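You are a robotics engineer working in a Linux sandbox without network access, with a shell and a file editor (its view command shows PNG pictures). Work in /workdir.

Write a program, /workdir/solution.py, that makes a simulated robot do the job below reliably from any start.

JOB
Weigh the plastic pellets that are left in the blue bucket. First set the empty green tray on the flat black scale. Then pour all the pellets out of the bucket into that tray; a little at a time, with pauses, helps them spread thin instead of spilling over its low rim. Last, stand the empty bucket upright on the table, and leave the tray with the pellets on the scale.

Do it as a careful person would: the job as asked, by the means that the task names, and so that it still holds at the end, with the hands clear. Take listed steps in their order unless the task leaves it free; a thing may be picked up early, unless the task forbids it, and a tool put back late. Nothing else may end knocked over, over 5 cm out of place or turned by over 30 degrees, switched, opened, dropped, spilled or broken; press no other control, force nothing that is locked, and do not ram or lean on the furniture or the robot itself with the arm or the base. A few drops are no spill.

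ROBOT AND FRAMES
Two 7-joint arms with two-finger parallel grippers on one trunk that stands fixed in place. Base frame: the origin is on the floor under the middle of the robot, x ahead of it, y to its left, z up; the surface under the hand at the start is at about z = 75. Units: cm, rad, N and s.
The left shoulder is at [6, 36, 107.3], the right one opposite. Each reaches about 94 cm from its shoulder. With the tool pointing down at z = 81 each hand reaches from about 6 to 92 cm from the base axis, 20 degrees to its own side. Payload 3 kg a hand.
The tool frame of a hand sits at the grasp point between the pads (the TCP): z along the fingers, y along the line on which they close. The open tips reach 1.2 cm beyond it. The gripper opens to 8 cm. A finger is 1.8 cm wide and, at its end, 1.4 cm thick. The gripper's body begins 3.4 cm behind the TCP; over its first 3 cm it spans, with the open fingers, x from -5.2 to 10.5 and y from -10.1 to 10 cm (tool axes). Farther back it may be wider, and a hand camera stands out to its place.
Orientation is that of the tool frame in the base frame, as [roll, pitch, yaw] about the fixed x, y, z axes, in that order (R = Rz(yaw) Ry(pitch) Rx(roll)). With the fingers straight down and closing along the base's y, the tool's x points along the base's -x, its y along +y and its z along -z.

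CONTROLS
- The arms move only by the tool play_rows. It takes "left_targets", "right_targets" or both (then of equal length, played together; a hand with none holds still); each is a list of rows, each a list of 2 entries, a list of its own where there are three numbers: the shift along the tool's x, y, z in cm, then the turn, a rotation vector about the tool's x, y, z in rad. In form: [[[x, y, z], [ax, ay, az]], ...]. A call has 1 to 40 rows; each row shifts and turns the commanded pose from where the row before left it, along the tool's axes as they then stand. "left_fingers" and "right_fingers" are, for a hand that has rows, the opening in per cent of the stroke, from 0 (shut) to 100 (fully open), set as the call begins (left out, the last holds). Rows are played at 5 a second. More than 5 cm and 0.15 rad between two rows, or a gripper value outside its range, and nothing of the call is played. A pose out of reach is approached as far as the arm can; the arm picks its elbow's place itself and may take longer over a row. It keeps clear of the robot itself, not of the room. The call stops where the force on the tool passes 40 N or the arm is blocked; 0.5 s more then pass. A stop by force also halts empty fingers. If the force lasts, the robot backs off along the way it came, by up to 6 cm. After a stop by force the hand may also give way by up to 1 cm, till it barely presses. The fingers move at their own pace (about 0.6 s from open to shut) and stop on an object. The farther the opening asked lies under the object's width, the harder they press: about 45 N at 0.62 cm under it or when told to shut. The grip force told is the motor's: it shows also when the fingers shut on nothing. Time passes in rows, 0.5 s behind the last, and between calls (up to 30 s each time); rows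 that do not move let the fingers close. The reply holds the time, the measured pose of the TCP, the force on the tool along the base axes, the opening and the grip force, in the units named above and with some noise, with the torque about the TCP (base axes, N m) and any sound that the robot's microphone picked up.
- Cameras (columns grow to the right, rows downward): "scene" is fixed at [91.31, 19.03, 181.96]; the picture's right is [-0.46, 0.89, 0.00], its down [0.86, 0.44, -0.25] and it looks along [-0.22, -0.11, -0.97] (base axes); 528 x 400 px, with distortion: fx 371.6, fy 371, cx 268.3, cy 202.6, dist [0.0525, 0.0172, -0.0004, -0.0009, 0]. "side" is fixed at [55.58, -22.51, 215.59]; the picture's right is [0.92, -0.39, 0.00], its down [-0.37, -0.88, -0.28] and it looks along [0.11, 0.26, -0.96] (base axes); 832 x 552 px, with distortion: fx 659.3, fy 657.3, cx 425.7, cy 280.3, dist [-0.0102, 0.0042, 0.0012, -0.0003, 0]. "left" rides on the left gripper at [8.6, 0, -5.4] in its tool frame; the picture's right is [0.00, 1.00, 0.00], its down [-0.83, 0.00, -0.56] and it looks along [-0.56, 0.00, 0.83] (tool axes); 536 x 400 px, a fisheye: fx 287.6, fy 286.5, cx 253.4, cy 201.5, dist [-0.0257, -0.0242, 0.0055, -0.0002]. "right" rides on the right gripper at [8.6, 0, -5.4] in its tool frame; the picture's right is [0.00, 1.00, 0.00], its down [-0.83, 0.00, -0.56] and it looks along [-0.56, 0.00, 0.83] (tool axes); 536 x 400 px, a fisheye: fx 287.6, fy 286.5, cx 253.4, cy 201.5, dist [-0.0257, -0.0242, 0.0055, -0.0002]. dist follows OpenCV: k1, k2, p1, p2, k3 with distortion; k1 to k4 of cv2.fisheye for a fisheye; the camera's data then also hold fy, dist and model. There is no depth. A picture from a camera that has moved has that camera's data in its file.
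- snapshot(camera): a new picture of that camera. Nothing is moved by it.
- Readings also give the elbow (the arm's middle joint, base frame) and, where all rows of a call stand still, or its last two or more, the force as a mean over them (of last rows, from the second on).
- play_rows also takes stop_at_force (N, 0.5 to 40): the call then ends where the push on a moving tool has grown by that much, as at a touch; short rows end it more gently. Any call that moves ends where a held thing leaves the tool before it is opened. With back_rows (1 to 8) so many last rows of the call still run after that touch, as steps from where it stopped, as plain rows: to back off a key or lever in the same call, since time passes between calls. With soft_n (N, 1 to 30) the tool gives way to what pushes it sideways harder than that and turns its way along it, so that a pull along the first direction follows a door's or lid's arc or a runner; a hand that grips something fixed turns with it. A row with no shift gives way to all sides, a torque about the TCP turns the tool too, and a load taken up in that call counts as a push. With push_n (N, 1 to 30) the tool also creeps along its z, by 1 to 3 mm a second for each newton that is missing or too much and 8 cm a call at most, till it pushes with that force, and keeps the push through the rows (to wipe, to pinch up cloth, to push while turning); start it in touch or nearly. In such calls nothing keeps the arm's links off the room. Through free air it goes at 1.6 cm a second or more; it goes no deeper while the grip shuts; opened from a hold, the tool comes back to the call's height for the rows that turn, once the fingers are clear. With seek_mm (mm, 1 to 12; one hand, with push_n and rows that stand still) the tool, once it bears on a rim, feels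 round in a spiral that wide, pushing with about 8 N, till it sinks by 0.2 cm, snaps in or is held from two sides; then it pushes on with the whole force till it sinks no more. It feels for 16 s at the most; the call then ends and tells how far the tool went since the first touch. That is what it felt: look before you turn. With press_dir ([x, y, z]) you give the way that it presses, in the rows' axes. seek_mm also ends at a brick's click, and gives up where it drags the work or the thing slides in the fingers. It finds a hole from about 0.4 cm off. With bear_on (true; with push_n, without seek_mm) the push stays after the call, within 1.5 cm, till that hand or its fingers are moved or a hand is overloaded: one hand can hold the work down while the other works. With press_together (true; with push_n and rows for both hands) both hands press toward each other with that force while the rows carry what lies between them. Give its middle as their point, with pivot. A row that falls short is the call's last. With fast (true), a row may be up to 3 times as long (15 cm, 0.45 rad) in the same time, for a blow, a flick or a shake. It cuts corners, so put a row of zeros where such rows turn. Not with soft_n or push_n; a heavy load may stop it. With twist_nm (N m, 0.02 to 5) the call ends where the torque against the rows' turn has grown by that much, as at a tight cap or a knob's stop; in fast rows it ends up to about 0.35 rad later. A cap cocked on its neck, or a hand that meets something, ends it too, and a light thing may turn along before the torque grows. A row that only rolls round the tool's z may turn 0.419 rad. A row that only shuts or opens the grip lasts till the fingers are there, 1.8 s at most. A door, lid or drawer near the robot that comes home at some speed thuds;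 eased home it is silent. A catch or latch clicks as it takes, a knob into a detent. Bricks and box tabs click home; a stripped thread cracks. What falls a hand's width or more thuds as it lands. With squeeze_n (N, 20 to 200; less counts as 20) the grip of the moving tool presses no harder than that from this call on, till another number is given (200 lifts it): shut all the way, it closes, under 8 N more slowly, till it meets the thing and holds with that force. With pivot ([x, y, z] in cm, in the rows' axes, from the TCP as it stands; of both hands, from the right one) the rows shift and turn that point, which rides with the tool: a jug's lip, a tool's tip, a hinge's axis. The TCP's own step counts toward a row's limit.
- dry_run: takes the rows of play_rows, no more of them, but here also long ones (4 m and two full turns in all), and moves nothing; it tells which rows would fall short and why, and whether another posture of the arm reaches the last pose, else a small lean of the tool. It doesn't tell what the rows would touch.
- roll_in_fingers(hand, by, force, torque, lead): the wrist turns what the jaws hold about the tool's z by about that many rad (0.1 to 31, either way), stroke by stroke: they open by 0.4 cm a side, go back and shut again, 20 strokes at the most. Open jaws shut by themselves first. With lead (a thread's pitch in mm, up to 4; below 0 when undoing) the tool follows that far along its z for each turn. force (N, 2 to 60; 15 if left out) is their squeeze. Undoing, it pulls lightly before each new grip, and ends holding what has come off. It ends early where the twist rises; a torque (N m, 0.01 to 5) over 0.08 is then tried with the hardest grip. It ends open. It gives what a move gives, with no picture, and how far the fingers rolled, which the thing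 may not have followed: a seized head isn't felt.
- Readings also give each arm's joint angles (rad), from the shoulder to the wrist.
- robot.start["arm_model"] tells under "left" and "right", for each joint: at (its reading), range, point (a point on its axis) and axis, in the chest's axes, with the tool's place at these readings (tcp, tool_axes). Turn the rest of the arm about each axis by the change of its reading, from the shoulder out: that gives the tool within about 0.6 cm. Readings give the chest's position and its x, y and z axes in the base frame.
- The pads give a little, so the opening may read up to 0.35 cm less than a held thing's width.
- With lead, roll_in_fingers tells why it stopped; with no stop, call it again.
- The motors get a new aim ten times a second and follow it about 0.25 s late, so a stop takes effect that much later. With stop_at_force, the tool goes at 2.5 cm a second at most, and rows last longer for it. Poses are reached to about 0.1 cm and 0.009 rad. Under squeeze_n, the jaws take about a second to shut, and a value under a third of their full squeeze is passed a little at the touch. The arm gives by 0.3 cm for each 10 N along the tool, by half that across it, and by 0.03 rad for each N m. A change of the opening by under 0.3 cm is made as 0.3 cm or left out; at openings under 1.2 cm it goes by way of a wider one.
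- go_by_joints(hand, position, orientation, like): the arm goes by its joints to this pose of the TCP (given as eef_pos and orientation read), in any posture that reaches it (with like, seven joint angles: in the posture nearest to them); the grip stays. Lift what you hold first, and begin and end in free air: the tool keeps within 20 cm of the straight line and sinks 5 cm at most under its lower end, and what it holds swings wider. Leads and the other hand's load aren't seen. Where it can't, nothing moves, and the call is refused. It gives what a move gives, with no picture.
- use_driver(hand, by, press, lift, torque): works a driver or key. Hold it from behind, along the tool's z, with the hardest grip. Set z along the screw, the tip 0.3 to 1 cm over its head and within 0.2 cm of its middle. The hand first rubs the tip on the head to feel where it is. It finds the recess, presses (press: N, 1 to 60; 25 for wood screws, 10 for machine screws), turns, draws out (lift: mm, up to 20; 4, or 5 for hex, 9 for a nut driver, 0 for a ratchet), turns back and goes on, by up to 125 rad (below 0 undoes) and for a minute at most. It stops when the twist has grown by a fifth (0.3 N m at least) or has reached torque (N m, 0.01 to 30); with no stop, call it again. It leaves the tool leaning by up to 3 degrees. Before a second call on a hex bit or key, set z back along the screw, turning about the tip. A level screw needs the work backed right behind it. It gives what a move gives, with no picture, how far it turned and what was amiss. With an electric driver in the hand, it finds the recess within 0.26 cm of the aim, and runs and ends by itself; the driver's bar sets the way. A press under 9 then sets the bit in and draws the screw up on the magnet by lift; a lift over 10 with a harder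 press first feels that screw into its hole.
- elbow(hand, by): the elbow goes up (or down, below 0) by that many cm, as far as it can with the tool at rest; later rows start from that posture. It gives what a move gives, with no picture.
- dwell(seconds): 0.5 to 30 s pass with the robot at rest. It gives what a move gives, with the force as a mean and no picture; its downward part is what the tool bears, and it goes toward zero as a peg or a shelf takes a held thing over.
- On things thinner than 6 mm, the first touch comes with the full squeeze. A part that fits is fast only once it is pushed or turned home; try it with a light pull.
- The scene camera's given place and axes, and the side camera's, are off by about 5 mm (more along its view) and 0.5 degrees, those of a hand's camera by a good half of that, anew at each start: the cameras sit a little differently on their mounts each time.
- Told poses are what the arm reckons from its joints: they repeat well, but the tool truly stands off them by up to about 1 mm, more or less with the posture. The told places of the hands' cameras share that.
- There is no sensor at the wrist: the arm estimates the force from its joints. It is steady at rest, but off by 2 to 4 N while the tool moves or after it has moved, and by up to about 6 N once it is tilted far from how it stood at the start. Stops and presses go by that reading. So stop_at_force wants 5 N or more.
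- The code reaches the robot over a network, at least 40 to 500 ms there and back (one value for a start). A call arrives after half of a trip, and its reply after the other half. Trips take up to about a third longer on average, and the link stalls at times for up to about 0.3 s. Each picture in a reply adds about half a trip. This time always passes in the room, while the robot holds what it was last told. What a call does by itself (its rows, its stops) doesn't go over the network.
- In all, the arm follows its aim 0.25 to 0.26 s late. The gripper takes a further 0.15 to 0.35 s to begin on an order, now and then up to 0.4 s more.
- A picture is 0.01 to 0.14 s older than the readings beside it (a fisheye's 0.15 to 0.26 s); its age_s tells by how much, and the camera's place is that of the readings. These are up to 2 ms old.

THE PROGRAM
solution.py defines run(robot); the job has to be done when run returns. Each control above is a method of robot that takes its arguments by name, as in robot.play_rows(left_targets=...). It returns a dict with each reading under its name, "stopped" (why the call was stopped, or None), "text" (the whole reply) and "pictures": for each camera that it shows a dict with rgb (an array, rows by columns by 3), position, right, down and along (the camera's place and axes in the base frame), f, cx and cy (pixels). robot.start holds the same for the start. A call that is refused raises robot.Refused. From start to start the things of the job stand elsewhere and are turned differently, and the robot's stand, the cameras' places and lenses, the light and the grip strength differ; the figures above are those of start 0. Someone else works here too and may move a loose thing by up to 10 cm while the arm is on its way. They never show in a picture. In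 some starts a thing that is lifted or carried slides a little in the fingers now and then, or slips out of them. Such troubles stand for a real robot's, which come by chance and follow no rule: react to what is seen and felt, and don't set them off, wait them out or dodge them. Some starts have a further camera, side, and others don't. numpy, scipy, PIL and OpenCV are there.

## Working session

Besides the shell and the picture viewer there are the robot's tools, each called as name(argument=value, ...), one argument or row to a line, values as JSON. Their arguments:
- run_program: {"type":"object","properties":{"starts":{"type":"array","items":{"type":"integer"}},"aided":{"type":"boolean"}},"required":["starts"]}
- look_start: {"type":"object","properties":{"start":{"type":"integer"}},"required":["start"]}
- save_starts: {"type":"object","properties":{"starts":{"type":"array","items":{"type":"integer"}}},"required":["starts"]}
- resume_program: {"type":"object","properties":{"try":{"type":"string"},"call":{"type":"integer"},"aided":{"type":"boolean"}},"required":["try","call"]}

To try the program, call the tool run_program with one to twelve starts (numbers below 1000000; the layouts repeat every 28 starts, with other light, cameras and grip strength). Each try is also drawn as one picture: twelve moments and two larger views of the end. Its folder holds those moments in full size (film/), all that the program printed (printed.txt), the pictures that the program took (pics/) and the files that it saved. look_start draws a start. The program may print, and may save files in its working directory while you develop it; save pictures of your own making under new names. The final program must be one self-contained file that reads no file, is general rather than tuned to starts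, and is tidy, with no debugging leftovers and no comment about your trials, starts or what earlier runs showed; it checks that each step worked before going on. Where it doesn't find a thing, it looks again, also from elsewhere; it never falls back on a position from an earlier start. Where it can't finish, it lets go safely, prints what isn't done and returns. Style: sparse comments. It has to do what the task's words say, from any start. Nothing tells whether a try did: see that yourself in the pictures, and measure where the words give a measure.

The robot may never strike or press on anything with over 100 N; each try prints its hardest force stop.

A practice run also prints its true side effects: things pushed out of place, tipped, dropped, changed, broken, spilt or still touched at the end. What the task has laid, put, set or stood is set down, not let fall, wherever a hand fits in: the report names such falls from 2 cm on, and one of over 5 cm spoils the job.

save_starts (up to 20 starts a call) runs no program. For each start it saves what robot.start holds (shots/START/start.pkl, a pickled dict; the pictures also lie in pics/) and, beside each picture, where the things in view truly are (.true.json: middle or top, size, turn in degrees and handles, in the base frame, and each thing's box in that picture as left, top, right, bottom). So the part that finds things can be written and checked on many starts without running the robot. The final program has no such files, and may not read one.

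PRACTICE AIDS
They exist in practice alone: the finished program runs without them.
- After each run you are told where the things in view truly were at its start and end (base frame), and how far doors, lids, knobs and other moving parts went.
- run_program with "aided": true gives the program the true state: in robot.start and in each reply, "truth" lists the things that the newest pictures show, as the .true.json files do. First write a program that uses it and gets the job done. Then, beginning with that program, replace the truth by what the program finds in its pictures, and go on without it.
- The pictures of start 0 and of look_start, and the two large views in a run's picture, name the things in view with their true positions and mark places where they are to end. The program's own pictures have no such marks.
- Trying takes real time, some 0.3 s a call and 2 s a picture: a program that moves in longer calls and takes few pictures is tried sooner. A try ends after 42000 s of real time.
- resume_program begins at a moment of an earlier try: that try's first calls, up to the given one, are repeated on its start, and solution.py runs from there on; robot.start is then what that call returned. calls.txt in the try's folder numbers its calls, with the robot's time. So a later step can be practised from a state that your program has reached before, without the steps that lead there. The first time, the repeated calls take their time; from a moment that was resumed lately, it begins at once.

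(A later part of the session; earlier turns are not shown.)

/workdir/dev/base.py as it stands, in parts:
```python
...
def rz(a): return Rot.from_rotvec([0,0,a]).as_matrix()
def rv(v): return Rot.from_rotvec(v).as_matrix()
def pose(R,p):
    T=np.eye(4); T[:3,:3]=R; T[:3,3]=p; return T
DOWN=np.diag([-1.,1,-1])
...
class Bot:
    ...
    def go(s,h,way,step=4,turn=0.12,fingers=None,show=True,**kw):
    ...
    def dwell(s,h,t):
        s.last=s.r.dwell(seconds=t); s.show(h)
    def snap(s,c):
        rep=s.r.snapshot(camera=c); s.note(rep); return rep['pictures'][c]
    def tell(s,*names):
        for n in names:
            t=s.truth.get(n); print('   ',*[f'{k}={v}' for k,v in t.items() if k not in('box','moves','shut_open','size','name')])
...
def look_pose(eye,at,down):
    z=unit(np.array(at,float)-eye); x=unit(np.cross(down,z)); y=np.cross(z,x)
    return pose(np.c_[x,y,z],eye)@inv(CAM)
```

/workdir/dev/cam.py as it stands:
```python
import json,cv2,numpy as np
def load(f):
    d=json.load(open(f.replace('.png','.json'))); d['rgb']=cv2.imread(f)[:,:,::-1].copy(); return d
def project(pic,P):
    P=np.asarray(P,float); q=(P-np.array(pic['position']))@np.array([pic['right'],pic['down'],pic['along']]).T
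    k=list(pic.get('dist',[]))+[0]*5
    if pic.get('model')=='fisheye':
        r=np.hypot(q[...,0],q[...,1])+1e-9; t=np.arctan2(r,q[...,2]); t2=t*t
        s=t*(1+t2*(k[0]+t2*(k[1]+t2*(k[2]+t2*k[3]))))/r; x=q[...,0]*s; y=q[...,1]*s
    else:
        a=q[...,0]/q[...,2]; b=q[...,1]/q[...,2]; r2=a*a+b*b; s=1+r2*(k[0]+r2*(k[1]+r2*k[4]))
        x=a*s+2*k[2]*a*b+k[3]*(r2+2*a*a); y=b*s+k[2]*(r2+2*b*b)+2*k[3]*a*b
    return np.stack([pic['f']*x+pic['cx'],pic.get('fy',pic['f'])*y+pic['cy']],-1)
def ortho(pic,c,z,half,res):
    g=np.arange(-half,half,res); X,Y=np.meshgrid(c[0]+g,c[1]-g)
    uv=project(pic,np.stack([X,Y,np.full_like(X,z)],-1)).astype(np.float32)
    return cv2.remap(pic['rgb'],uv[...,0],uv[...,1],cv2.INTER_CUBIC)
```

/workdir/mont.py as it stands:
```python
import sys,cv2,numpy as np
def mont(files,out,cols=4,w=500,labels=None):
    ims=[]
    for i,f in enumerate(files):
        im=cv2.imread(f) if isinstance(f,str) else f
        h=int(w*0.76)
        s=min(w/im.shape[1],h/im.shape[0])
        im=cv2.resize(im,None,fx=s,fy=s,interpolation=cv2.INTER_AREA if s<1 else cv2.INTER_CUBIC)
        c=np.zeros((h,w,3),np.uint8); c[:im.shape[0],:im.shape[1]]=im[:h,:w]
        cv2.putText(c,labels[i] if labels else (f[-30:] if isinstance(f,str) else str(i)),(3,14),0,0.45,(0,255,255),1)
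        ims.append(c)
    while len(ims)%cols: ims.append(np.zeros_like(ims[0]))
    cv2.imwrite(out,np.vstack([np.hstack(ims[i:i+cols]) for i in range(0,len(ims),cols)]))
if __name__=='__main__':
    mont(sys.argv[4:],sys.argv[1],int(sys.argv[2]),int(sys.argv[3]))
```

View /workdir/runs/005_start0/film.png

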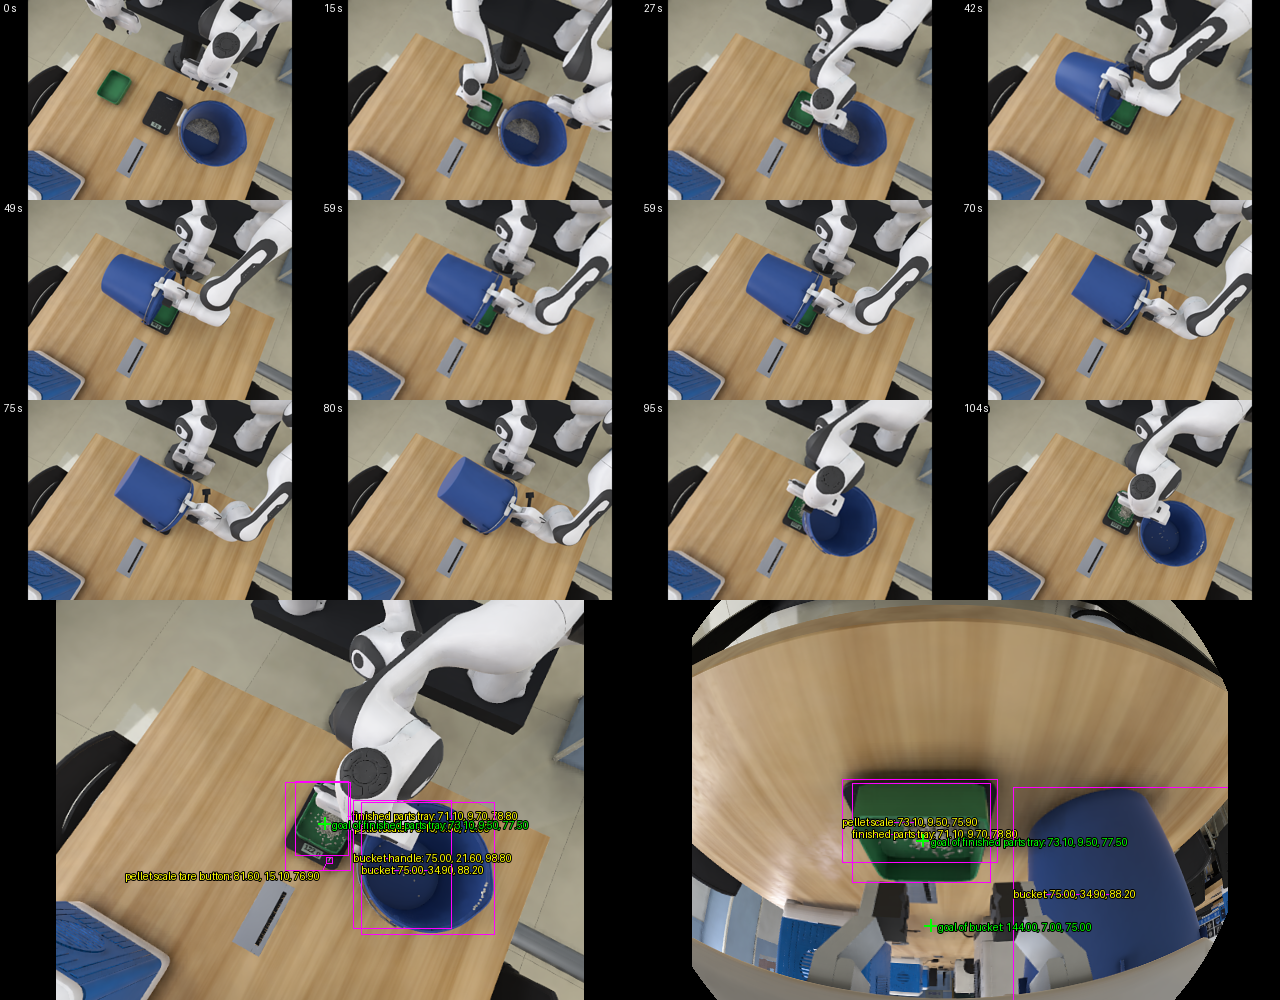

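```bash
cd /workdir; R=$(ls -d runs/* | tail -1); python3 -c "
import cv2,numpy as np,glob
a=cv2.imread('$R/film/11_104s.png');print(a.shape)
h,w=a.shape[:2]
a=a[int(h*.42):int(h*.88),int(w*.42):int(w*.88)]
b=cv2.imread(sorted(glob.glob('$R/pics/*left.png'))[-1])
cv2.imwrite('v/a.png',np.hstack([cv2.resize(a,(900,680),interpolation=cv2.INTER_CUBIC),cv2.resize(b,(900,680),interpolation=cv2.INTER_CUBIC)]))"
```

```text
(400, 640, 3)
```

View /workdir/v/a.png

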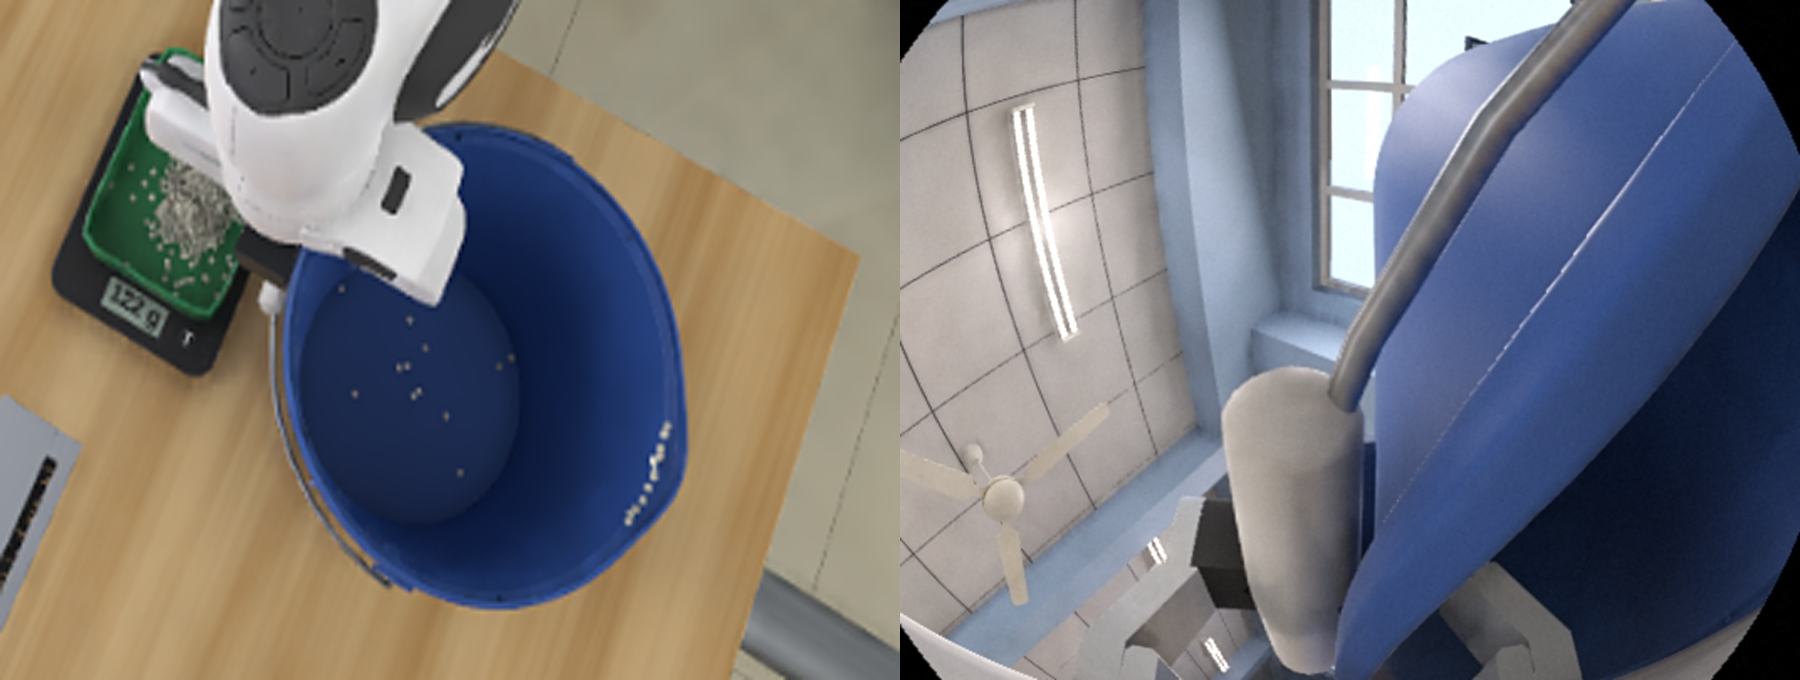

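```bash
cd /workdir; R=runs/005_start0; grep -n play_rows $R/calls.txt | awk '{print $1,$2}' | tr '\n' ';'; cat > dev/e3.py <<'E'
def run(robot):
    b=Bot(robot)
    for eye,at,dn in [([72,38,113],[75,49,100],[0,1,1]),([70,47,116],[77,49,100],[1,0,0])]:
        T=look_pose(np.array(eye,float),at,dn); print(T[:3,3])
        up=b.cmd['left'].copy(); up[2,3]=112
        b.go('left',[up,T]); b.r.dwell(seconds=0.6); b.snap('left')
    b.go('left',[pose(DOWN,[75,35,110]),pose(rz(np.pi/2)@DOWN,[75,41,104])]); b.r.dwell(seconds=0.6); b.snap('left')
E
cat dev/base.py dev/e3.py > solution.py
```

```text
1:1 1.8;4:4 5.8;7:7 9.1;8:8 10.4;10:10 15.1;12:12 16.6;13:13 17.9;14:14 19.6;17:17 22.9;18:18 24.9;19:19 27.0;20:20 28.5;21:21 30.6;24:24 34.3;26:26 38.5;28:28 41.6;30:30 46.3;34:34 51.4;38:38 56.7;42:42 61.8;46:46 67.0;50:50 72.3;54:54 77.6;58:58 82.7;64:64 94.9;65:65 96.8;67:67 100.5;68:68 102.2;69:69 103.4;
```

resume_program(
  try="005_start0",
  call=69,
  aided=true,
)

```text
start 0: the program ran to its end; ended at 119 s after 9 calls; force stops 0; side effects: none; picture: runs/006_start0/film.png
truly, at the start (base frame, cm): finished parts tray middle [73.0, -23.0, 77.0], turned 0.0 degrees; pellet scale middle [73.1, 9.5, 75.9], turned 91.0 degrees; bucket middle [75.0, 35.0, 88.2], turned 0.0 degrees; aisle row first table top top [144.0, 7.0, 75.0], turned 0.0 degrees; bucket handle middle [75.0, 21.7, 98.8], turned to 93.0 degrees (shut 93.0, open -93.0); pellet scale tare button middle [81.6, 15.1, 76.9], slid to -0.0 (shut 0.0, open 0.2)
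truly, at the end (base frame, cm): finished parts tray middle [71.1, 9.7, 78.8], turned 0.0 degrees; pellet scale middle [73.1, 9.5, 75.9], turned 91.0 degrees; bucket middle [75.0, 34.9, 88.2], turned 0.0 degrees; aisle row first table top top [144.0, 7.0, 75.0], turned 0.0 degrees; bucket handle middle [75.0, 21.6, 98.8], turned to 93.0 degrees (shut 93.0, open -93.0); pellet scale tare button middle [81.6, 15.1, 76.9], slid to -0.0 (shut 0.0, open 0.2)
truly, parts that move: bucket handle turns from 93 (shut) to -93 (open) degrees: 93 at the start, 92.1 to 93 on the way, 93 at the end; pellet scale tare button slides from 0 (shut) to 2 (open) mm: -0 at the start, -0 to -0 on the way, -0 at the end
[ 73.67105494  47.02645232 108.65801278]
t=106.9 left p=[73.52, 47.13, 108.7] err=[-0.09  0.16 -0.05] [ 0.004  0.008 -0.012] F=[-0.2, -1.7, 0.9] M=[0.09, 0.0, 0.06] w=8.0 g=0.0 q=[0.06, 0.33, -0.24, 1.63, 0.01, 1.03, 1.3]
[ 77.45042297  47.85586948 109.15304416]
t=111.9 left p=[77.38, 47.88, 109.19] err=[ 0.08  0.03 -0.02] [ 0.006 -0.005  0.001] F=[0.6, 0.8, 0.4] M=[-0.07, 0.01, 0.08] w=8.0 g=0.1 q=[-0.1, 0.8, -0.06, 0.78, -0.1, 1.72, -0.14]
t=117.7 left p=[74.95, 41.04, 103.98] err=[-0.04  0.05  0.02] [ 0.009  0.005 -0.004] F=[-0.1, -0.8, 0.1] M=[0.08, -0.06, 0.04] w=8.0 g=0.1 q=[0.1, 0.48, -0.22, 1.5, 0.11, 1.17, 1.44]
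```

```bash
cd /workdir; R=$(ls -d runs/* | tail -1); python3 mont.py v/a.png 3 640 $(ls $R/pics/*left.png | tail -3)
```

```text
(no output)
```

View /workdir/v/a.png

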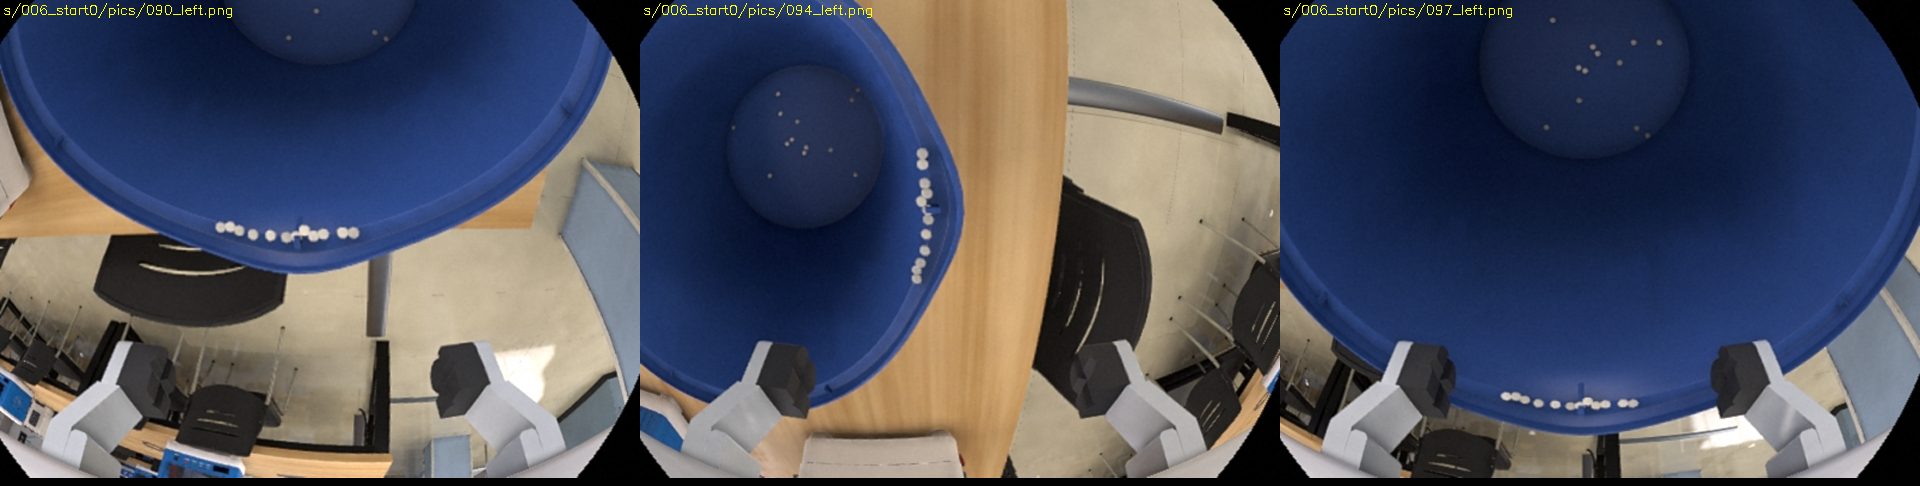

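```bash
cd /workdir; cat > dev/e3.py <<'E'
def run(robot):
    b=Bot(robot)
    GR=pose(rv([np.radians(7),0,0])@DOWN,[0,-14.0,23.7]); LIP=np.array([0,14.8,26.3])
    def at(th,lip):
        R=rv([-np.radians(th),0,0]); return pose(R,np.array(lip)-R@LIP)@GR
    lip=np.array([71.1,6.5,83.3])
    b.cmd['left']=at(130,lip)
    T=look_pose(np.array([52,20,85.]),[71,7,79],[0,0,1]); print(T)
    b.go('right',[T],fingers=100); b.r.dwell(seconds=0.6); b.snap('right')
    for th in (138,146,154,162):
        b.go('left',[at(t,lip) for t in (th-4,th)],step=1,turn=0.02); b.r.dwell(seconds=1); b.snap('right'); b.tell('bucket')
E
cat dev/base.py dev/e3.py > solution.py
```

```text
(no output)
```

resume_program(
  try="005_start0",
  call=58,
  aided=true,
)

```text
start 0: the program ran to its end; ended at 102 s after 15 calls; force stops 0; side effects: bucket tipped; bucket is still touched; bucket/bail is still touched; picture: runs/007_start0/film.png
truly, at the start (base frame, cm): finished parts tray middle [73.0, -23.0, 77.0], turned 0.0 degrees; pellet scale middle [73.1, 9.5, 75.9], turned 91.0 degrees; bucket middle [75.0, 35.0, 88.2], turned 0.0 degrees; aisle row first table top top [144.0, 7.0, 75.0], turned 0.0 degrees; bucket handle middle [75.0, 21.7, 98.8], turned to 93.0 degrees (shut 93.0, open -93.0); pellet scale tare button middle [81.6, 15.1, 76.9], slid to -0.0 (shut 0.0, open 0.2)
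truly, at the end (base frame, cm): finished parts tray middle [71.1, 9.7, 78.8], turned 0.0 degrees; pellet scale middle [73.1, 9.5, 75.9], turned 91.0 degrees; bucket middle [75.8, 13.7, 99.8], turned 12.0 degrees; aisle row first table top top [144.0, 7.0, 75.0], turned 0.0 degrees; bucket handle middle [72.0, 30.3, 99.0], turned to 91.9 degrees (shut 93.0, open -93.0); pellet scale tare button middle [81.6, 15.1, 76.9], slid to -0.0 (shut 0.0, open 0.2)
truly, parts that move: bucket handle turns from 93 (shut) to -93 (open) degrees: 93 at the start, 90 to 93 on the way, 91.9 at the end; pellet scale tare button slides from 0 (shut) to 2 (open) mm: -0 at the start, -0 to -0 on the way, -0 at the end
[[-0.62054144  0.56468392  0.54412718 60.27494319]
 [ 0.42458099  0.82530726 -0.37229755 14.33819676]
 [-0.65930255  0.         -0.75189141 86.60978831]
 [ 0.          0.          0.          1.        ]]
t=84.6 right p=[60.01, 14.49, 86.34] err=[ 0.41 -0.02  0.  ] [-0.004 -0.015  0.011] F=[-11.9, -1.7, -2.9] M=[0.19, -0.61, 0.26] w=7.98 g=0.1 q=[1.15, 0.88, -0.35, 1.42, -0.6, 0.92, 1.92]
t=88.4 left p=[71.51, 26.07, 104.78] err=[-0.41 -0.15  0.25] [ 0.021 -0.011  0.042] F=[11.3, -2.7, 2.7] M=[0.27, -0.91, 1.14] w=3.0 g=45.3 q=[-0.6, 1.0, 0.57, 1.59, 1.59, 1.9, -0.82]
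    centre=[71.5, 8.4, 103.0] yaw=-3.0 tilt=133 foot_top_z=[80.4, 125.5]
t=92.5 left p=[71.57, 28.75, 101.97] err=[-0.47 -0.14  0.42] [ 0.022 -0.015  0.05 ] F=[12.7, -0.1, 5.4] M=[0.25, -0.57, 1.21] w=3.0 g=45.2 q=[-0.62, 1.13, 0.58, 1.52, 1.6, 2.0, -0.82]
    centre=[72.8, 11.1, 103.0] yaw=4.0 tilt=144 foot_top_z=[81.5, 124.5]
  !! the left wrist leant on something, up to 22 N
  !! stops so far: 1
  !! stopped in row 8 (left hand): the arm was blocked (hand on something outside); the commanded pose is now the measured one
t=96.7 left p=[71.79, 30.75, 99.53] err=[-0.69 -0.28  1.33] [-0.022 -0.013  0.08 ] F=[6.2, -0.3, -1.9] M=[0.86, -0.57, 0.35] w=2.96 g=44.8 q=[-0.62, 1.25, 0.59, 1.43, 1.6, 2.07, -0.83]
    centre=[75.3, 13.5, 100.7] yaw=11.0 tilt=147 foot_top_z=[81.8, 119.6]
  !! the left wrist leant on something, up to 23 N
  !! stops so far: 2
  !! stopped in row 2 (left hand): the arm was blocked (hand on something outside); the commanded pose is now the measured one
t=99.7 left p=[71.93, 30.84, 99.57] err=[-0.83 -0.03  5.39] [-0.159 -0.001  0.102] F=[4.3, 0.6, -4.0] M=[1.08, -0.36, 0.24] w=2.96 g=44.9 q=[-0.62, 1.26, 0.59, 1.42, 1.6, 2.07, -0.84]
    centre=[75.8, 13.7, 99.8] yaw=12.0 tilt=143 foot_top_z=[80.3, 119.3]
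```

```bash
cd /workdir; cat > crop.py <<'E'
import sys,glob,cv2,numpy as np
sys.path.insert(0,'dev')
from cam import *
from mont import mont
# crop.py cam n x y z half [cols]
R=sorted(glob.glob('runs/*'))[-1]
fs=sorted(glob.glob(f'{R}/pics/*_{sys.argv[1]}.png'))[-int(sys.argv[2]):]
P=[float(a) for a in sys.argv[3:6]]; h=int(sys.argv[6]); cols=int(sys.argv[7]) if len(sys.argv)>7 else 4
o=[]
for f in fs:
    p=load(f); u,v=project(p,P)
    im=cv2.getRectSubPix(p['rgb'][:,:,::-1].copy(),(2*h,int(1.5*h)),(float(u),float(v)))
    o.append((255*(im[::-1,::-1]/255.)**0.75).astype(np.uint8))
mont(o,'v/a.png',cols,min(480,1800//cols),[f[-14:] for f in fs])
E
python3 crop.py right 5 71 7 84 110 5
```

```text
(no output)
```

View /workdir/v/a.png

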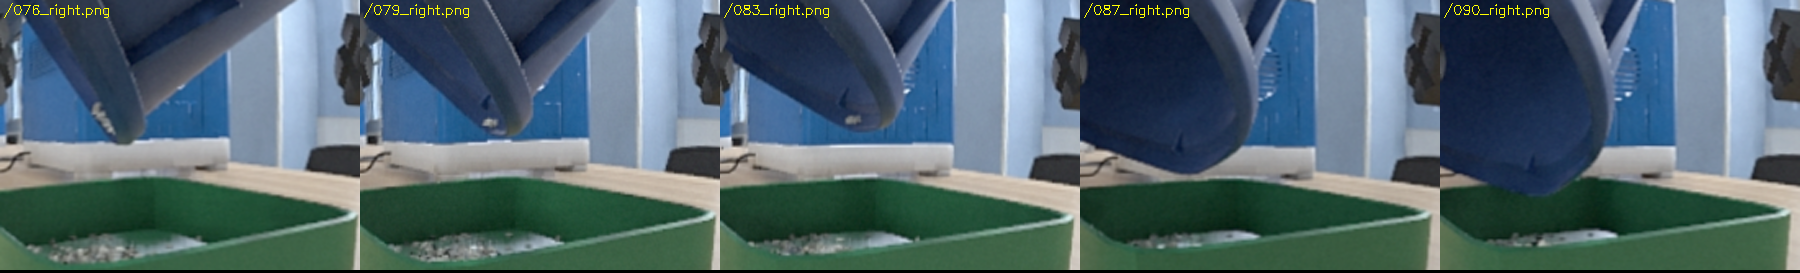

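```bash
cd /workdir; cat > dev/e3.py <<'E'
def run(robot):
    b=Bot(robot)
    GR=pose(rv([np.radians(7),0,0])@DOWN,[0,-14.0,23.7]); LIP=np.array([0,14.8,26.3])
    def at(th,lip):
        R=rv([-np.radians(th),0,0]); return pose(R,np.array(lip)-R@LIP)@GR
    lip=np.array([71.1,6.5,83.3])
    b.cmd['left']=at(130,lip)
    T=look_pose(np.array([39,22,84.]),[71,9,75],[0,0,1]); print(T[:3,3])
    b.go('right',[T],fingers=100); b.r.dwell(seconds=0.6); b.snap('right')
    lip=np.array([71.1,8,83.3])
    for th in (136,142):
        b.go('left',[at(t,lip) for t in (th-3,th)],step=1,turn=0.02); b.r.dwell(seconds=1); b.snap('right'); b.tell('bucket')
    for a in (0.5,1,1.5,2,2.4):
        b.go('left',[at(142,lip+[0,s*a,0]) for s in (1,-1,1,-1,1,-1,0,0,0)],step=5); b.snap('right'); b.tell('bucket')
E
cat dev/base.py dev/e3.py > solution.py
```

```text
(no output)
```

resume_program(
  try="005_start0",
  call=58,
  aided=true,
)

```text
start 0: the program ran to its end; ended at 108 s after 19 calls; force stops 0; side effects: bucket tipped; bucket is still touched; bucket/bail is still touched; picture: runs/008_start0/film.png
truly, at the start (base frame, cm): finished parts tray middle [73.0, -23.0, 77.0], turned 0.0 degrees; pellet scale middle [73.1, 9.5, 75.9], turned 91.0 degrees; bucket middle [75.0, 35.0, 88.2], turned 0.0 degrees; aisle row first table top top [144.0, 7.0, 75.0], turned 0.0 degrees; bucket handle middle [75.0, 21.7, 98.8], turned to 93.0 degrees (shut 93.0, open -93.0); pellet scale tare button middle [81.6, 15.1, 76.9], slid to -0.0 (shut 0.0, open 0.2)
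truly, at the end (base frame, cm): finished parts tray middle [71.1, 9.7, 78.8], turned 0.0 degrees; pellet scale middle [73.1, 9.5, 75.9], turned 91.0 degrees; bucket middle [71.1, 11.3, 101.1], turned 0.0 degrees; aisle row first table top top [144.0, 7.0, 75.0], turned 0.0 degrees; bucket handle middle [71.2, 28.4, 102.5], turned to 91.9 degrees (shut 93.0, open -93.0)
truly, parts that move: bucket handle turns from 93 (shut) to -93 (open) degrees: 93 at the start, 91.9 to 93 on the way, 91.9 at the end; pellet scale tare button slides from 0 (shut) to 2 (open) mm: -0 at the start, -0 to -0 on the way, -0 at the end
[48.28914077 18.22628656 85.61030114]
t=84.4 right p=[48.37, 18.2, 85.63] err=[-0.08  0.01  0.04] [-0.003 -0.006  0.004] F=[-2.6, -1.7, 2.0] M=[0.17, 0.12, 0.11] w=7.98 g=0.1 q=[1.3, 0.72, -0.31, 1.7, -0.75, 0.8, 2.01]
t=87.9 left p=[71.2, 26.74, 105.12] err=[-0.1   0.15  0.1 ] [ 0.005 -0.     0.   ] F=[0.3, -0.1, -2.3] M=[0.97, -0.07, -0.06] w=2.8 g=44.8 q=[-0.61, 0.96, 0.56, 1.6, 1.56, 1.89, -0.77]
    centre=[71.1, 9.5, 101.4] yaw=0.0 tilt=130 foot_top_z=[82.3, 120.5]
t=91.8 left p=[71.25, 28.93, 103.06] err=[-0.15  0.13  0.1 ] [ 0.005  0.004 -0.001] F=[2.2, -0.5, -2.4] M=[0.88, -0.12, -0.15] w=2.8 g=44.8 q=[-0.62, 1.07, 0.56, 1.54, 1.56, 1.97, -0.77]
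    centre=[71.1, 11.4, 101.1] yaw=0.0 tilt=136 foot_top_z=[82.0, 120.2]
t=96.4 left p=[71.2, 28.89, 103.08] err=[-0.1   0.14  0.14] [0.005 0.005 0.   ] F=[0.7, 2.1, -2.1] M=[1.12, -0.1, -0.09] w=2.82 g=45.2 q=[-0.62, 1.07, 0.56, 1.54, 1.56, 1.97, -0.77]
    centre=[71.0, 11.3, 101.1] yaw=0.0 tilt=136 foot_top_z=[81.9, 120.2]
t=99.1 left p=[71.22, 28.88, 103.06] err=[-0.12  0.17  0.14] [0.005 0.005 0.   ] F=[1.1, 0.7, -2.0] M=[0.98, -0.05, -0.16] w=2.8 g=45.1 q=[-0.63, 1.07, 0.57, 1.54, 1.56, 1.97, -0.77]
    centre=[71.1, 11.3, 101.1] yaw=0.0 tilt=136 foot_top_z=[81.9, 120.2]
t=101.8 left p=[71.23, 28.94, 103.08] err=[-0.13  0.11  0.11] [ 0.003 -0.003 -0.   ] F=[1.4, -0.1, -3.2] M=[0.83, -0.14, -0.13] w=2.8 g=45.1 q=[-0.63, 1.07, 0.58, 1.55, 1.55, 1.96, -0.77]
    centre=[71.1, 11.4, 101.1] yaw=0.0 tilt=136 foot_top_z=[81.9, 120.2]
t=104.7 left p=[71.24, 28.88, 103.06] err=[-0.14  0.17  0.14] [ 0.003 -0.003 -0.   ] F=[2.7, 0.0, -4.5] M=[0.8, -0.24, -0.21] w=2.8 g=45.6 q=[-0.63, 1.07, 0.57, 1.55, 1.56, 1.96, -0.77]
    centre=[71.1, 11.3, 101.1] yaw=0.0 tilt=136 foot_top_z=[81.9, 120.3]
t=107.6 left p=[71.24, 28.9, 103.08] err=[-0.14  0.14  0.14] [ 0.003 -0.003 -0.   ] F=[0.1, 0.0, -4.5] M=[0.71, -0.05, -0.12] w=2.8 g=44.5 q=[-0.64, 1.07, 0.58, 1.55, 1.55, 1.96, -0.77]
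    centre=[71.1, 11.4, 101.1] yaw=0.0 tilt=136 foot_top_z=[81.9, 120.3]
```

```bash
cd /workdir; python3 crop.py right 8 71 8 83 50 4
```

```text
(no output)
```

View /workdir/v/a.png

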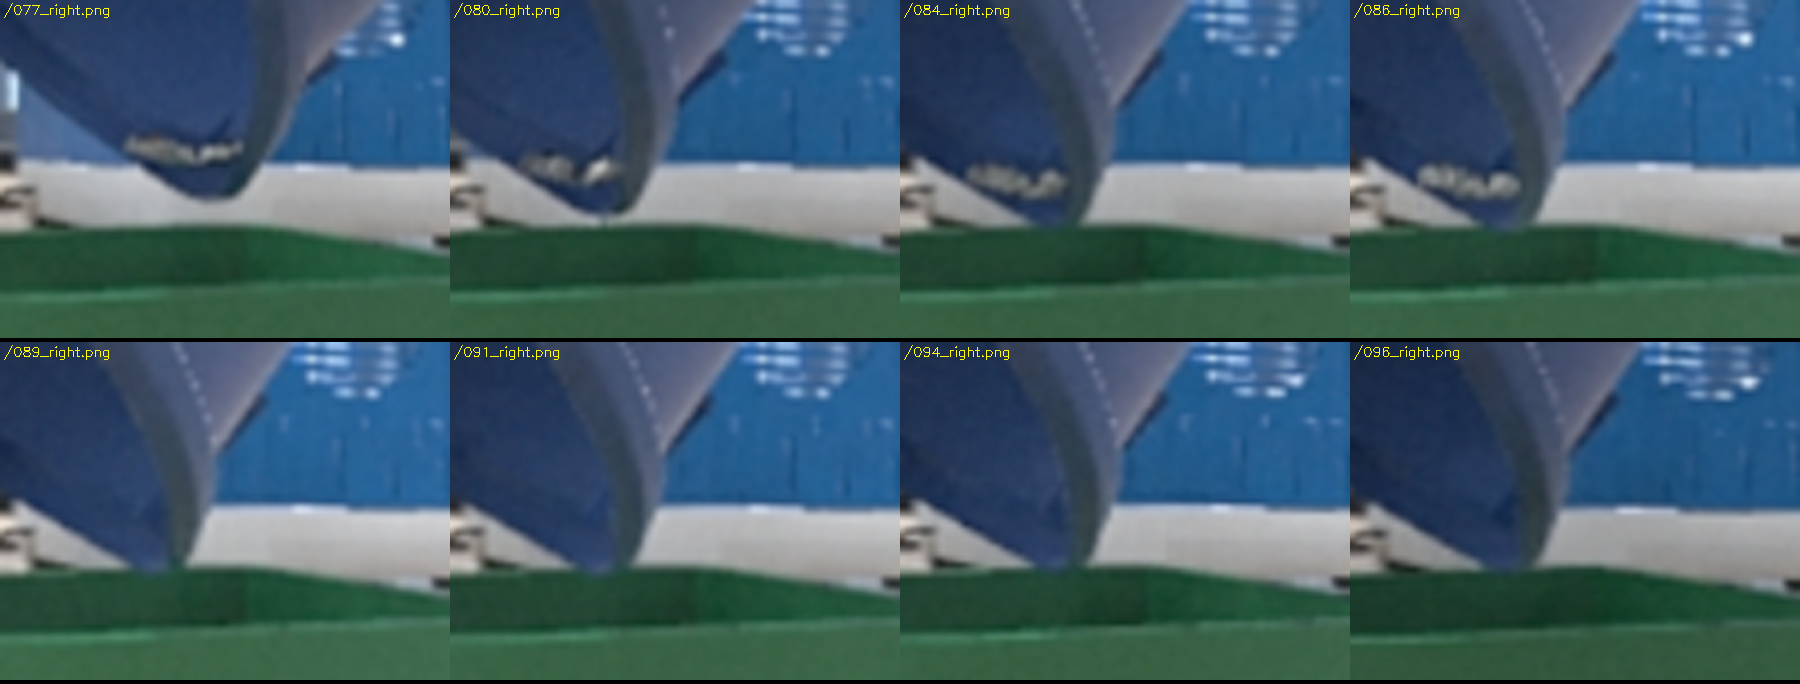

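```bash
cd /workdir; mkdir -p src; cat > src/a_head.py <<'E'
"""Set the green tray on the scale, pour the bucket's pellets into it, stand the bucket back.

Lengths are in cm, angles in rad, poses are 4 x 4 matrices in the robot's base frame.
"""
import itertools

import cv2
import numpy as np
from numpy.linalg import inv, norm
from scipy.optimize import least_squares
from scipy.spatial.transform import Rotation

DEG = np.pi / 180
TABLE = 75.0
SCALE_SIZE = (22.0, 17.0, 1.8)
TRAY_SIZE = (17.9, 14.0, 4.0)
BUCKET_HEIGHT, FOOT_RADIUS, RIM_RADIUS, SPOUT_RADIUS = 26.5, 10.3, 13.4, 14.9
BAIL_RADIUS, BAIL_HEIGHT = 14.6, 23.7


class Trouble(Exception):
    """A step did not work out."""


# ---------------------------------------------------------------- geometry

def shift(x=0.0, y=0.0, z=0.0):
    pose = np.eye(4)
    pose[:3, 3] = x, y, z
    return pose


def turn(x=0.0, y=0.0, z=0.0):
    pose = np.eye(4)
    pose[:3, :3] = Rotation.from_rotvec([x, y, z]).as_matrix()
    return pose


def apply(pose, points):
    return np.asarray(points, float) @ pose[:3, :3].T + pose[:3, 3]


def yaw_of(pose):
    return np.arctan2(pose[1, 0], pose[0, 0])


def wrap(angle):
    return (angle + np.pi) % (2 * np.pi) - np.pi


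def rotvec(a, b):
    return Rotation.from_matrix(a[:3, :3].T @ b[:3, :3]).as_rotvec()


def apart(a, b):
    return norm(a[:3, 3] - b[:3, 3]), norm(rotvec(a, b))


def near(a, b, distance, angle):
    gap, twist = apart(a, b)
    return gap < distance and twist < angle


def at_height(pose, z):
    return shift(z=z - pose[2, 3]) @ pose


def between(a, b, share):
    return shift(*(b[:3, 3] - a[:3, 3]) * share) @ a @ turn(*rotvec(a, b) * share)


DOWN = turn(y=np.pi)

E
cat > src/c_arm.py <<'E'

# ---------------------------------------------------------------- arm model

class Arm:
    """Kinematics of one arm, for many postures at a time."""

    def __init__(self, start, hand):
        model = start["arm_model"][hand]
        axes, origin = np.array(start["chest axes"]).T, np.array(start["chest position"])
        self.rest = np.array(model["at"])
        self.low, self.high = np.array(model["range"]).T
        self.points = np.array(model["point"] + [model["tcp"]]) @ axes.T + origin
        self.axes = np.array(model["axis"]) @ axes.T
        self.tool = axes @ np.array(model["tool_axes"]).T
        self.inward = -1 if hand == "left" else 1

    def forward(self, joints):
        turned = np.tile(np.eye(3), (len(joints), 1, 1))
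        points, axes = [np.tile(self.points[0], (len(joints), 1))], []
        for i, axis in enumerate(self.axes):
            axes.append(turned @ axis)
            turned = turned @ Rotation.from_rotvec(np.outer(joints[:, i] - self.rest[i], axis)).as_matrix()
            points.append(points[-1] + turned @ (self.points[i + 1] - self.points[i]))
        return turned @ self.tool, np.stack(points, 1), np.stack(axes, 1)

    def solve(self, joints, goals, rounds=5):
        """Joints near the given ones that reach the goals, and by how far they miss."""
        lever = 30.0
        for _ in range(rounds):
            tool, points, axes = self.forward(joints)
            twist = Rotation.from_matrix(goals[:, :3, :3] @ tool.transpose(0, 2, 1)).as_rotvec()
            error = np.hstack([goals[:, :3, 3] - points[:, 7], lever * twist])
            moves = np.concatenate([np.cross(axes, points[:, 7:] - points[:, :7]), lever * axes], 2)
            for _ in range(2):
                gram = moves.transpose(0, 2, 1) @ moves + np.eye(6)
                step = (moves @ np.linalg.solve(gram, error[..., None]))[..., 0]
                moves[(joints <= self.low) & (step < 0) | (joints >= self.high) & (step > 0)] = 0
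            step /= np.maximum(1, np.abs(step).max(1, keepdims=True) / 0.3)
            joints = np.clip(joints + step, self.low, self.high)
        return joints, norm(error, axis=1)

    def slack(self, joints):
        """How far the joints are from their stops and the elbow from being stretched."""
        stops = np.minimum(joints - self.low, self.high - joints).min(1)
        return np.minimum(stops, joints[:, 3] - 0.55)

    def balls(self, joints):
        """Centres and radii of balls that cover the arm from the elbow to the gripper's body."""
        tool, points, axes = self.forward(joints)
        elbow, wrist, tcp = points[:, 3], points[:, 4], points[:, 7]
        fore = axes[:, 4] * np.sign(np.sum(axes[:, 4] * (elbow - wrist), 1, keepdims=True))
        balls = [(elbow, 8), (wrist + 30 * fore, 6.5), (wrist + 22 * fore, 6), (wrist, 5.5),
                 (wrist + 7 * self.inward * axes[:, 5], 6), (wrist + 7 * self.inward * axes[:, 5] + 12 * fore, 5)]
        for place, radius in [((0, 0, -24.2), 5.2), ((0, 0, -15), 5), ((0, 7.5, -7), 3), ((0, -7.5, -7), 3),
                              ((8.6, 0, -6), 2.5)]:
            balls.append((tcp + tool @ place, radius))
        return np.stack([centre for centre, _ in balls], 1), np.array([radius for _, radius in balls])

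    def follow(self, joints, paths):
        """Joints along each path of tool poses, and its least slack (below 0: out of reach)."""
        paths = np.asarray(paths)
        joints = np.broadcast_to(joints, (len(paths), 7))
        trace, slack = [], np.full(len(paths), np.inf)
        for goals in paths.transpose(1, 0, 2, 3):
            joints, miss = self.solve(joints, goals)
            slack = np.minimum(slack, np.where(miss > 0.3, -0.1 * miss, self.slack(joints)))
            trace.append(joints)
        return np.stack(trace, 1), slack

E
cat > dev/common.py <<'E'
import json,pickle,glob,numpy as np
def start(s):
    d=pickle.load(open(f'/workdir/shots/{s}/start.pkl','rb')); T={}
    for f in glob.glob(f'/workdir/shots/{s}/pics/*.true.json'):
        for t in json.load(open(f))['things']: T[t['name']]=t
    return d,T
def truth(T,g):
    shift,turn=g['shift'],g['turn']
    f=lambda n,dy=0: shift(*T[n]['centre'][:2],T[n]['foot_top_z'][0])@turn(z=np.radians(T[n]['yaw']+dy))
    return f('finished parts tray'),f('pellet scale',-90),f('bucket')
E
cat > dev/k1.py <<'E'
import sys; sys.path.insert(0,'dev')
from common import *
exec(open('src/a_head.py').read()+open('src/c_arm.py').read())
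np.set_printoptions(precision=2,suppress=True,linewidth=200)
GR=shift(0,-14,23.7)@turn(x=7*DEG)@DOWN; LIP=np.array([0,14.8,26.3])
d,T=start(0); A=Arm(d,'left')
q0=np.array([0.22, 0.53, 0.04, 1.27, -0.14, 1.37, 0.28])
l0=np.array([75,35,75])+LIP; lip=np.array([71.1,6.5,83.3])
at=lambda th,lip,yaw=0: shift(*lip)@turn(z=yaw)@turn(x=-th*DEG)@shift(*-LIP)
way=[]
for th in range(5,86,5):
    s=th/85; a=np.radians(th); p=l0*(1-s)+lip*s; p[2]=84+26.3*np.cos(a)-4.8*np.sin(a)*(1-s); way.append(at(th,p)@GR)
way+=[at(th,lip)@GR for th in range(95,131,5)]
tr,sl=A.follow(q0,[way]); print(tr[0,[5,11,16,-1]],sl)
c,r=A.balls(np.array([[-0.62,1.25,0.59,1.43,1.6,2.07,-0.83]])); print(c[0,:,2]-r)
import time
for s in range(28):
    d,T=start(s); A=Arm(d,'left'); tray,scale,B=truth(T,globals()); t0=time.time()
    goal=(scale@shift(-1.7,0,1.8))[:3,3]; y0=yaw_of(B); P=[];K=[]
    T0=shift(*d['left_eef_pos'])
    for flip in (0,1):
      for w in (-1,0,1):
        psi=y0+flip*np.pi+2*np.pi*w
        if not -4.8<psi<3.2: continue
        G=GR@turn(z=flip*np.pi)
        for yd in np.arange(-30,76,15)*DEG:
          for w2 in (-1,0,1):
            psi2=yd+flip*np.pi+2*np.pi*w2
            if not -4.8<psi2<3.6: continue
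            up=(B@G)[:3,3]+[0,0,10]
            path=[shift(*(T0[:3,3]*(1-u)+up*u))@turn(z=psi*u)@DOWN for u in np.linspace(0,1,12)]+[B@G]
            path+=[shift(z=2)@B@turn(z=(psi2-psi)*u)@G for u in np.linspace(0,1,12)]
            l0=apply(B@turn(z=psi2-psi),LIP); lip=goal+apply(turn(z=yd),[0,-4,6.5])
            for th in range(0,86,10):
                u=th/85; a=np.radians(th); p=l0*(1-u)+lip*u; p[2]=84+26.3*np.cos(a)-4.8*np.sin(a)*(1-u); path.append(at(th,p,yd)@G)
            path+=[at(th,lip,yd)@G for th in range(92,143,10)]
            P.append(path);K.append((flip,round(psi/DEG),round(psi2/DEG)))
    tr,sl=A.follow(np.array(d['left_joint angles']),P)
    o=np.argsort(-sl); 
    print(s,B[:2,3],round(y0/DEG),goal[:2],[(K[i],round(float(sl[i]),2)) for i in o[:2]],'A:',[K[i][2] for i in range(len(K)) if sl[i]>0.1 and K[i][0]==0],'B:',[K[i][2] for i in range(len(K)) if sl[i]>0.1 and K[i][0]==1],round(time.time()-t0,1))
E
python3 dev/k1.py
```

```text
[[ 0.15  0.52  0.21  1.15  0.28  1.36  0.28]
 [ 0.    0.45  0.38  1.38  0.79  1.13  0.04]
 [-0.16  0.49  0.53  1.6   1.29  1.09 -0.4 ]
 [-0.57  0.86  0.56  1.66  1.57  1.8  -0.78]] [0.6]
[102.76 101.56  96.17  80.47  82.82  92.65  74.46  82.27  86.67  95.09  91.88]
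0 [75. 35.] 0 [71.4   9.47] [((0, 0, 0), 0.59), ((0, 0, -15), 0.39)] A: [-15, 0, 15] B: [] 0.1
1 [63.3 29.9] 85 [73.3 -2. ] [((0, 85, 0), 0.52), ((0, 85, 15), 0.5)] A: [-15, 0, 15] B: [] 0.1
2 [75. 30.] 0 [64.07  3.5 ] [((0, 0, -15), 0.66), ((0, 0, 0), 0.59)] A: [-30, -15, 0, 15] B: [] 0.1
3 [58.7 20. ] -85 [68.3 -7. ] [((0, -85, -15), 0.38), ((0, -85, 0), 0.38)] A: [-15, 0] B: [] 0.1
4 [75. 30.] 0 [62.03  3.  ] [((0, 0, -15), 0.68), ((0, 0, 0), 0.62)] A: [-30, -15, 0, 15] B: [] 0.1
5 [65. 30.] 0 [82.34  1.98] [((0, 0, 15), 0.3), ((0, 0, 0), 0.06)] A: [15] B: [] 0.1
6 [70. 30.] 0 [53.79  2.08] [((0, 0, -15), 0.8), ((0, 0, -30), 0.76)] A: [-30, -15, 0, 15, 30] B: [] 0.1
7 [53.9 44.4] 160 [76.9  13.34] [((1, -20, -180), 0.0), ((0, 160, 30), -0.16)] A: [] B: [] 0.1
8 [70. 35.] 0 [61.    7.72] [((0, 0, 0), 0.93), ((0, 0, -15), 0.78)] A: [-30, -15, 0, 15, 30, 45] B: [] 0.1
9 [59.1 28.1] 4 [79.56  0.92] [((0, 4, 15), 0.37), ((0, 4, 0), 0.34)] A: [0, 15] B: [] 0.1
10 [70. 35.] 0 [55.03  3.53] [((0, 0, -15), 0.84), ((0, 0, 0), 0.74)] A: [-30, -15, 0, 15, 30] B: [] 0.1
11 [62.4 46.4] -6 [60.48  7.1 ] [((0, -6, 0), 0.84), ((0, -6, -15), 0.79)] A: [-30, -15, 0, 15, 30, 45] B: [] 0.1
12 [65. 30.] 0 [79.46  1.32] [((0, 0, 15), 0.37), ((0, 0, 0), 0.33)] A: [0, 15] B: [] 0.1
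13 [57.6 25.4] 174 [68.3 -2. ] [((0, -186, -15), 0.19), ((0, -186, 0), 0.19)] A: [-15, 0] B: [] 0.1
14 [70. 35.] 0 [81.85  8.29] [((0, 0, 15), 0.28), ((0, 0, 0), 0.26)] A: [0, 15] B: [] 0.1
15 [70. 30.] 0 [50.24  0.8 ] [((0, 0, -15), 0.8), ((0, 0, -30), 0.76)] A: [-30, -15, 0, 15, 30] B: [] 0.1
16 [70. 25.] 0 [66.01 -1.2 ] [((0, 0, 0), 0.68), ((0, 0, -15), 0.58)] A: [-30, -15, 0, 15] B: [-210] 0.1
17 [56.6 37.1] -170 [68.2  9.9] [((0, -170, 0), 0.22), ((0, -170, -15), 0.22)] A: [-15, 0, 15] B: [] 0.1
18 [65. 30.] 0 [53.34  3.28] [((0, 0, -15), 0.78), ((0, 0, -30), 0.73)] A: [-30, -15, 0, 15, 30] B: [-105] 0.1
19 [65. 35.] 0 [68.72  9.29] [((0, 0, 15), 0.73), ((0, 0, 0), 0.73)] A: [-15, 0, 15, 30, 45] B: [] 0.1
20 [75. 35.] 0 [80.97  7.95] [((0, 0, 0), 0.15), ((1, -180, -180), 0.0)] A: [0] B: [] 0.1
21 [57.3 30.2] -172 [52.1   0.27] [((0, -172, 15), 0.26), ((0, -172, -15), 0.25)] A: [-30, -15, 0, 15, 30] B: [-105] 0.1
22 [39.1 24.6] -84 [71.1  10.36] [((1, 96, -195), -0.17), ((1, 96, -180), -0.17)] A: [] B: [] 0.1
23 [50.3 28. ] 7 [47.6  -2.71] [((0, 7, -15), 0.61), ((0, 7, 0), 0.53)] A: [-30, -15, 0, 15, 30] B: [-105] 0.1
24 [70. 30.] 0 [86.54 -0.9 ] [((0, 0, 15), -0.41), ((1, -180, -180), -0.61)] A: [] B: [] 0.1
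25 [53.2 36.7] -9 [68.3 -7. ] [((0, -9, 15), 0.61), ((0, -9, 0), 0.61)] A: [-15, 0, 15] B: [] 0.1
26 [59.6 32.3] 92 [70.44  1.85] [((0, 92, 30), 0.46), ((0, 92, 15), 0.46)] A: [-15, 0, 15, 30] B: [] 0.1
27 [65. 30.] 0 [55.48  1.27] [((0, 0, -15), 0.81), ((0, 0, 0), 0.76)] A: [-30, -15, 0, 15, 30] B: [-105] 0.1
```

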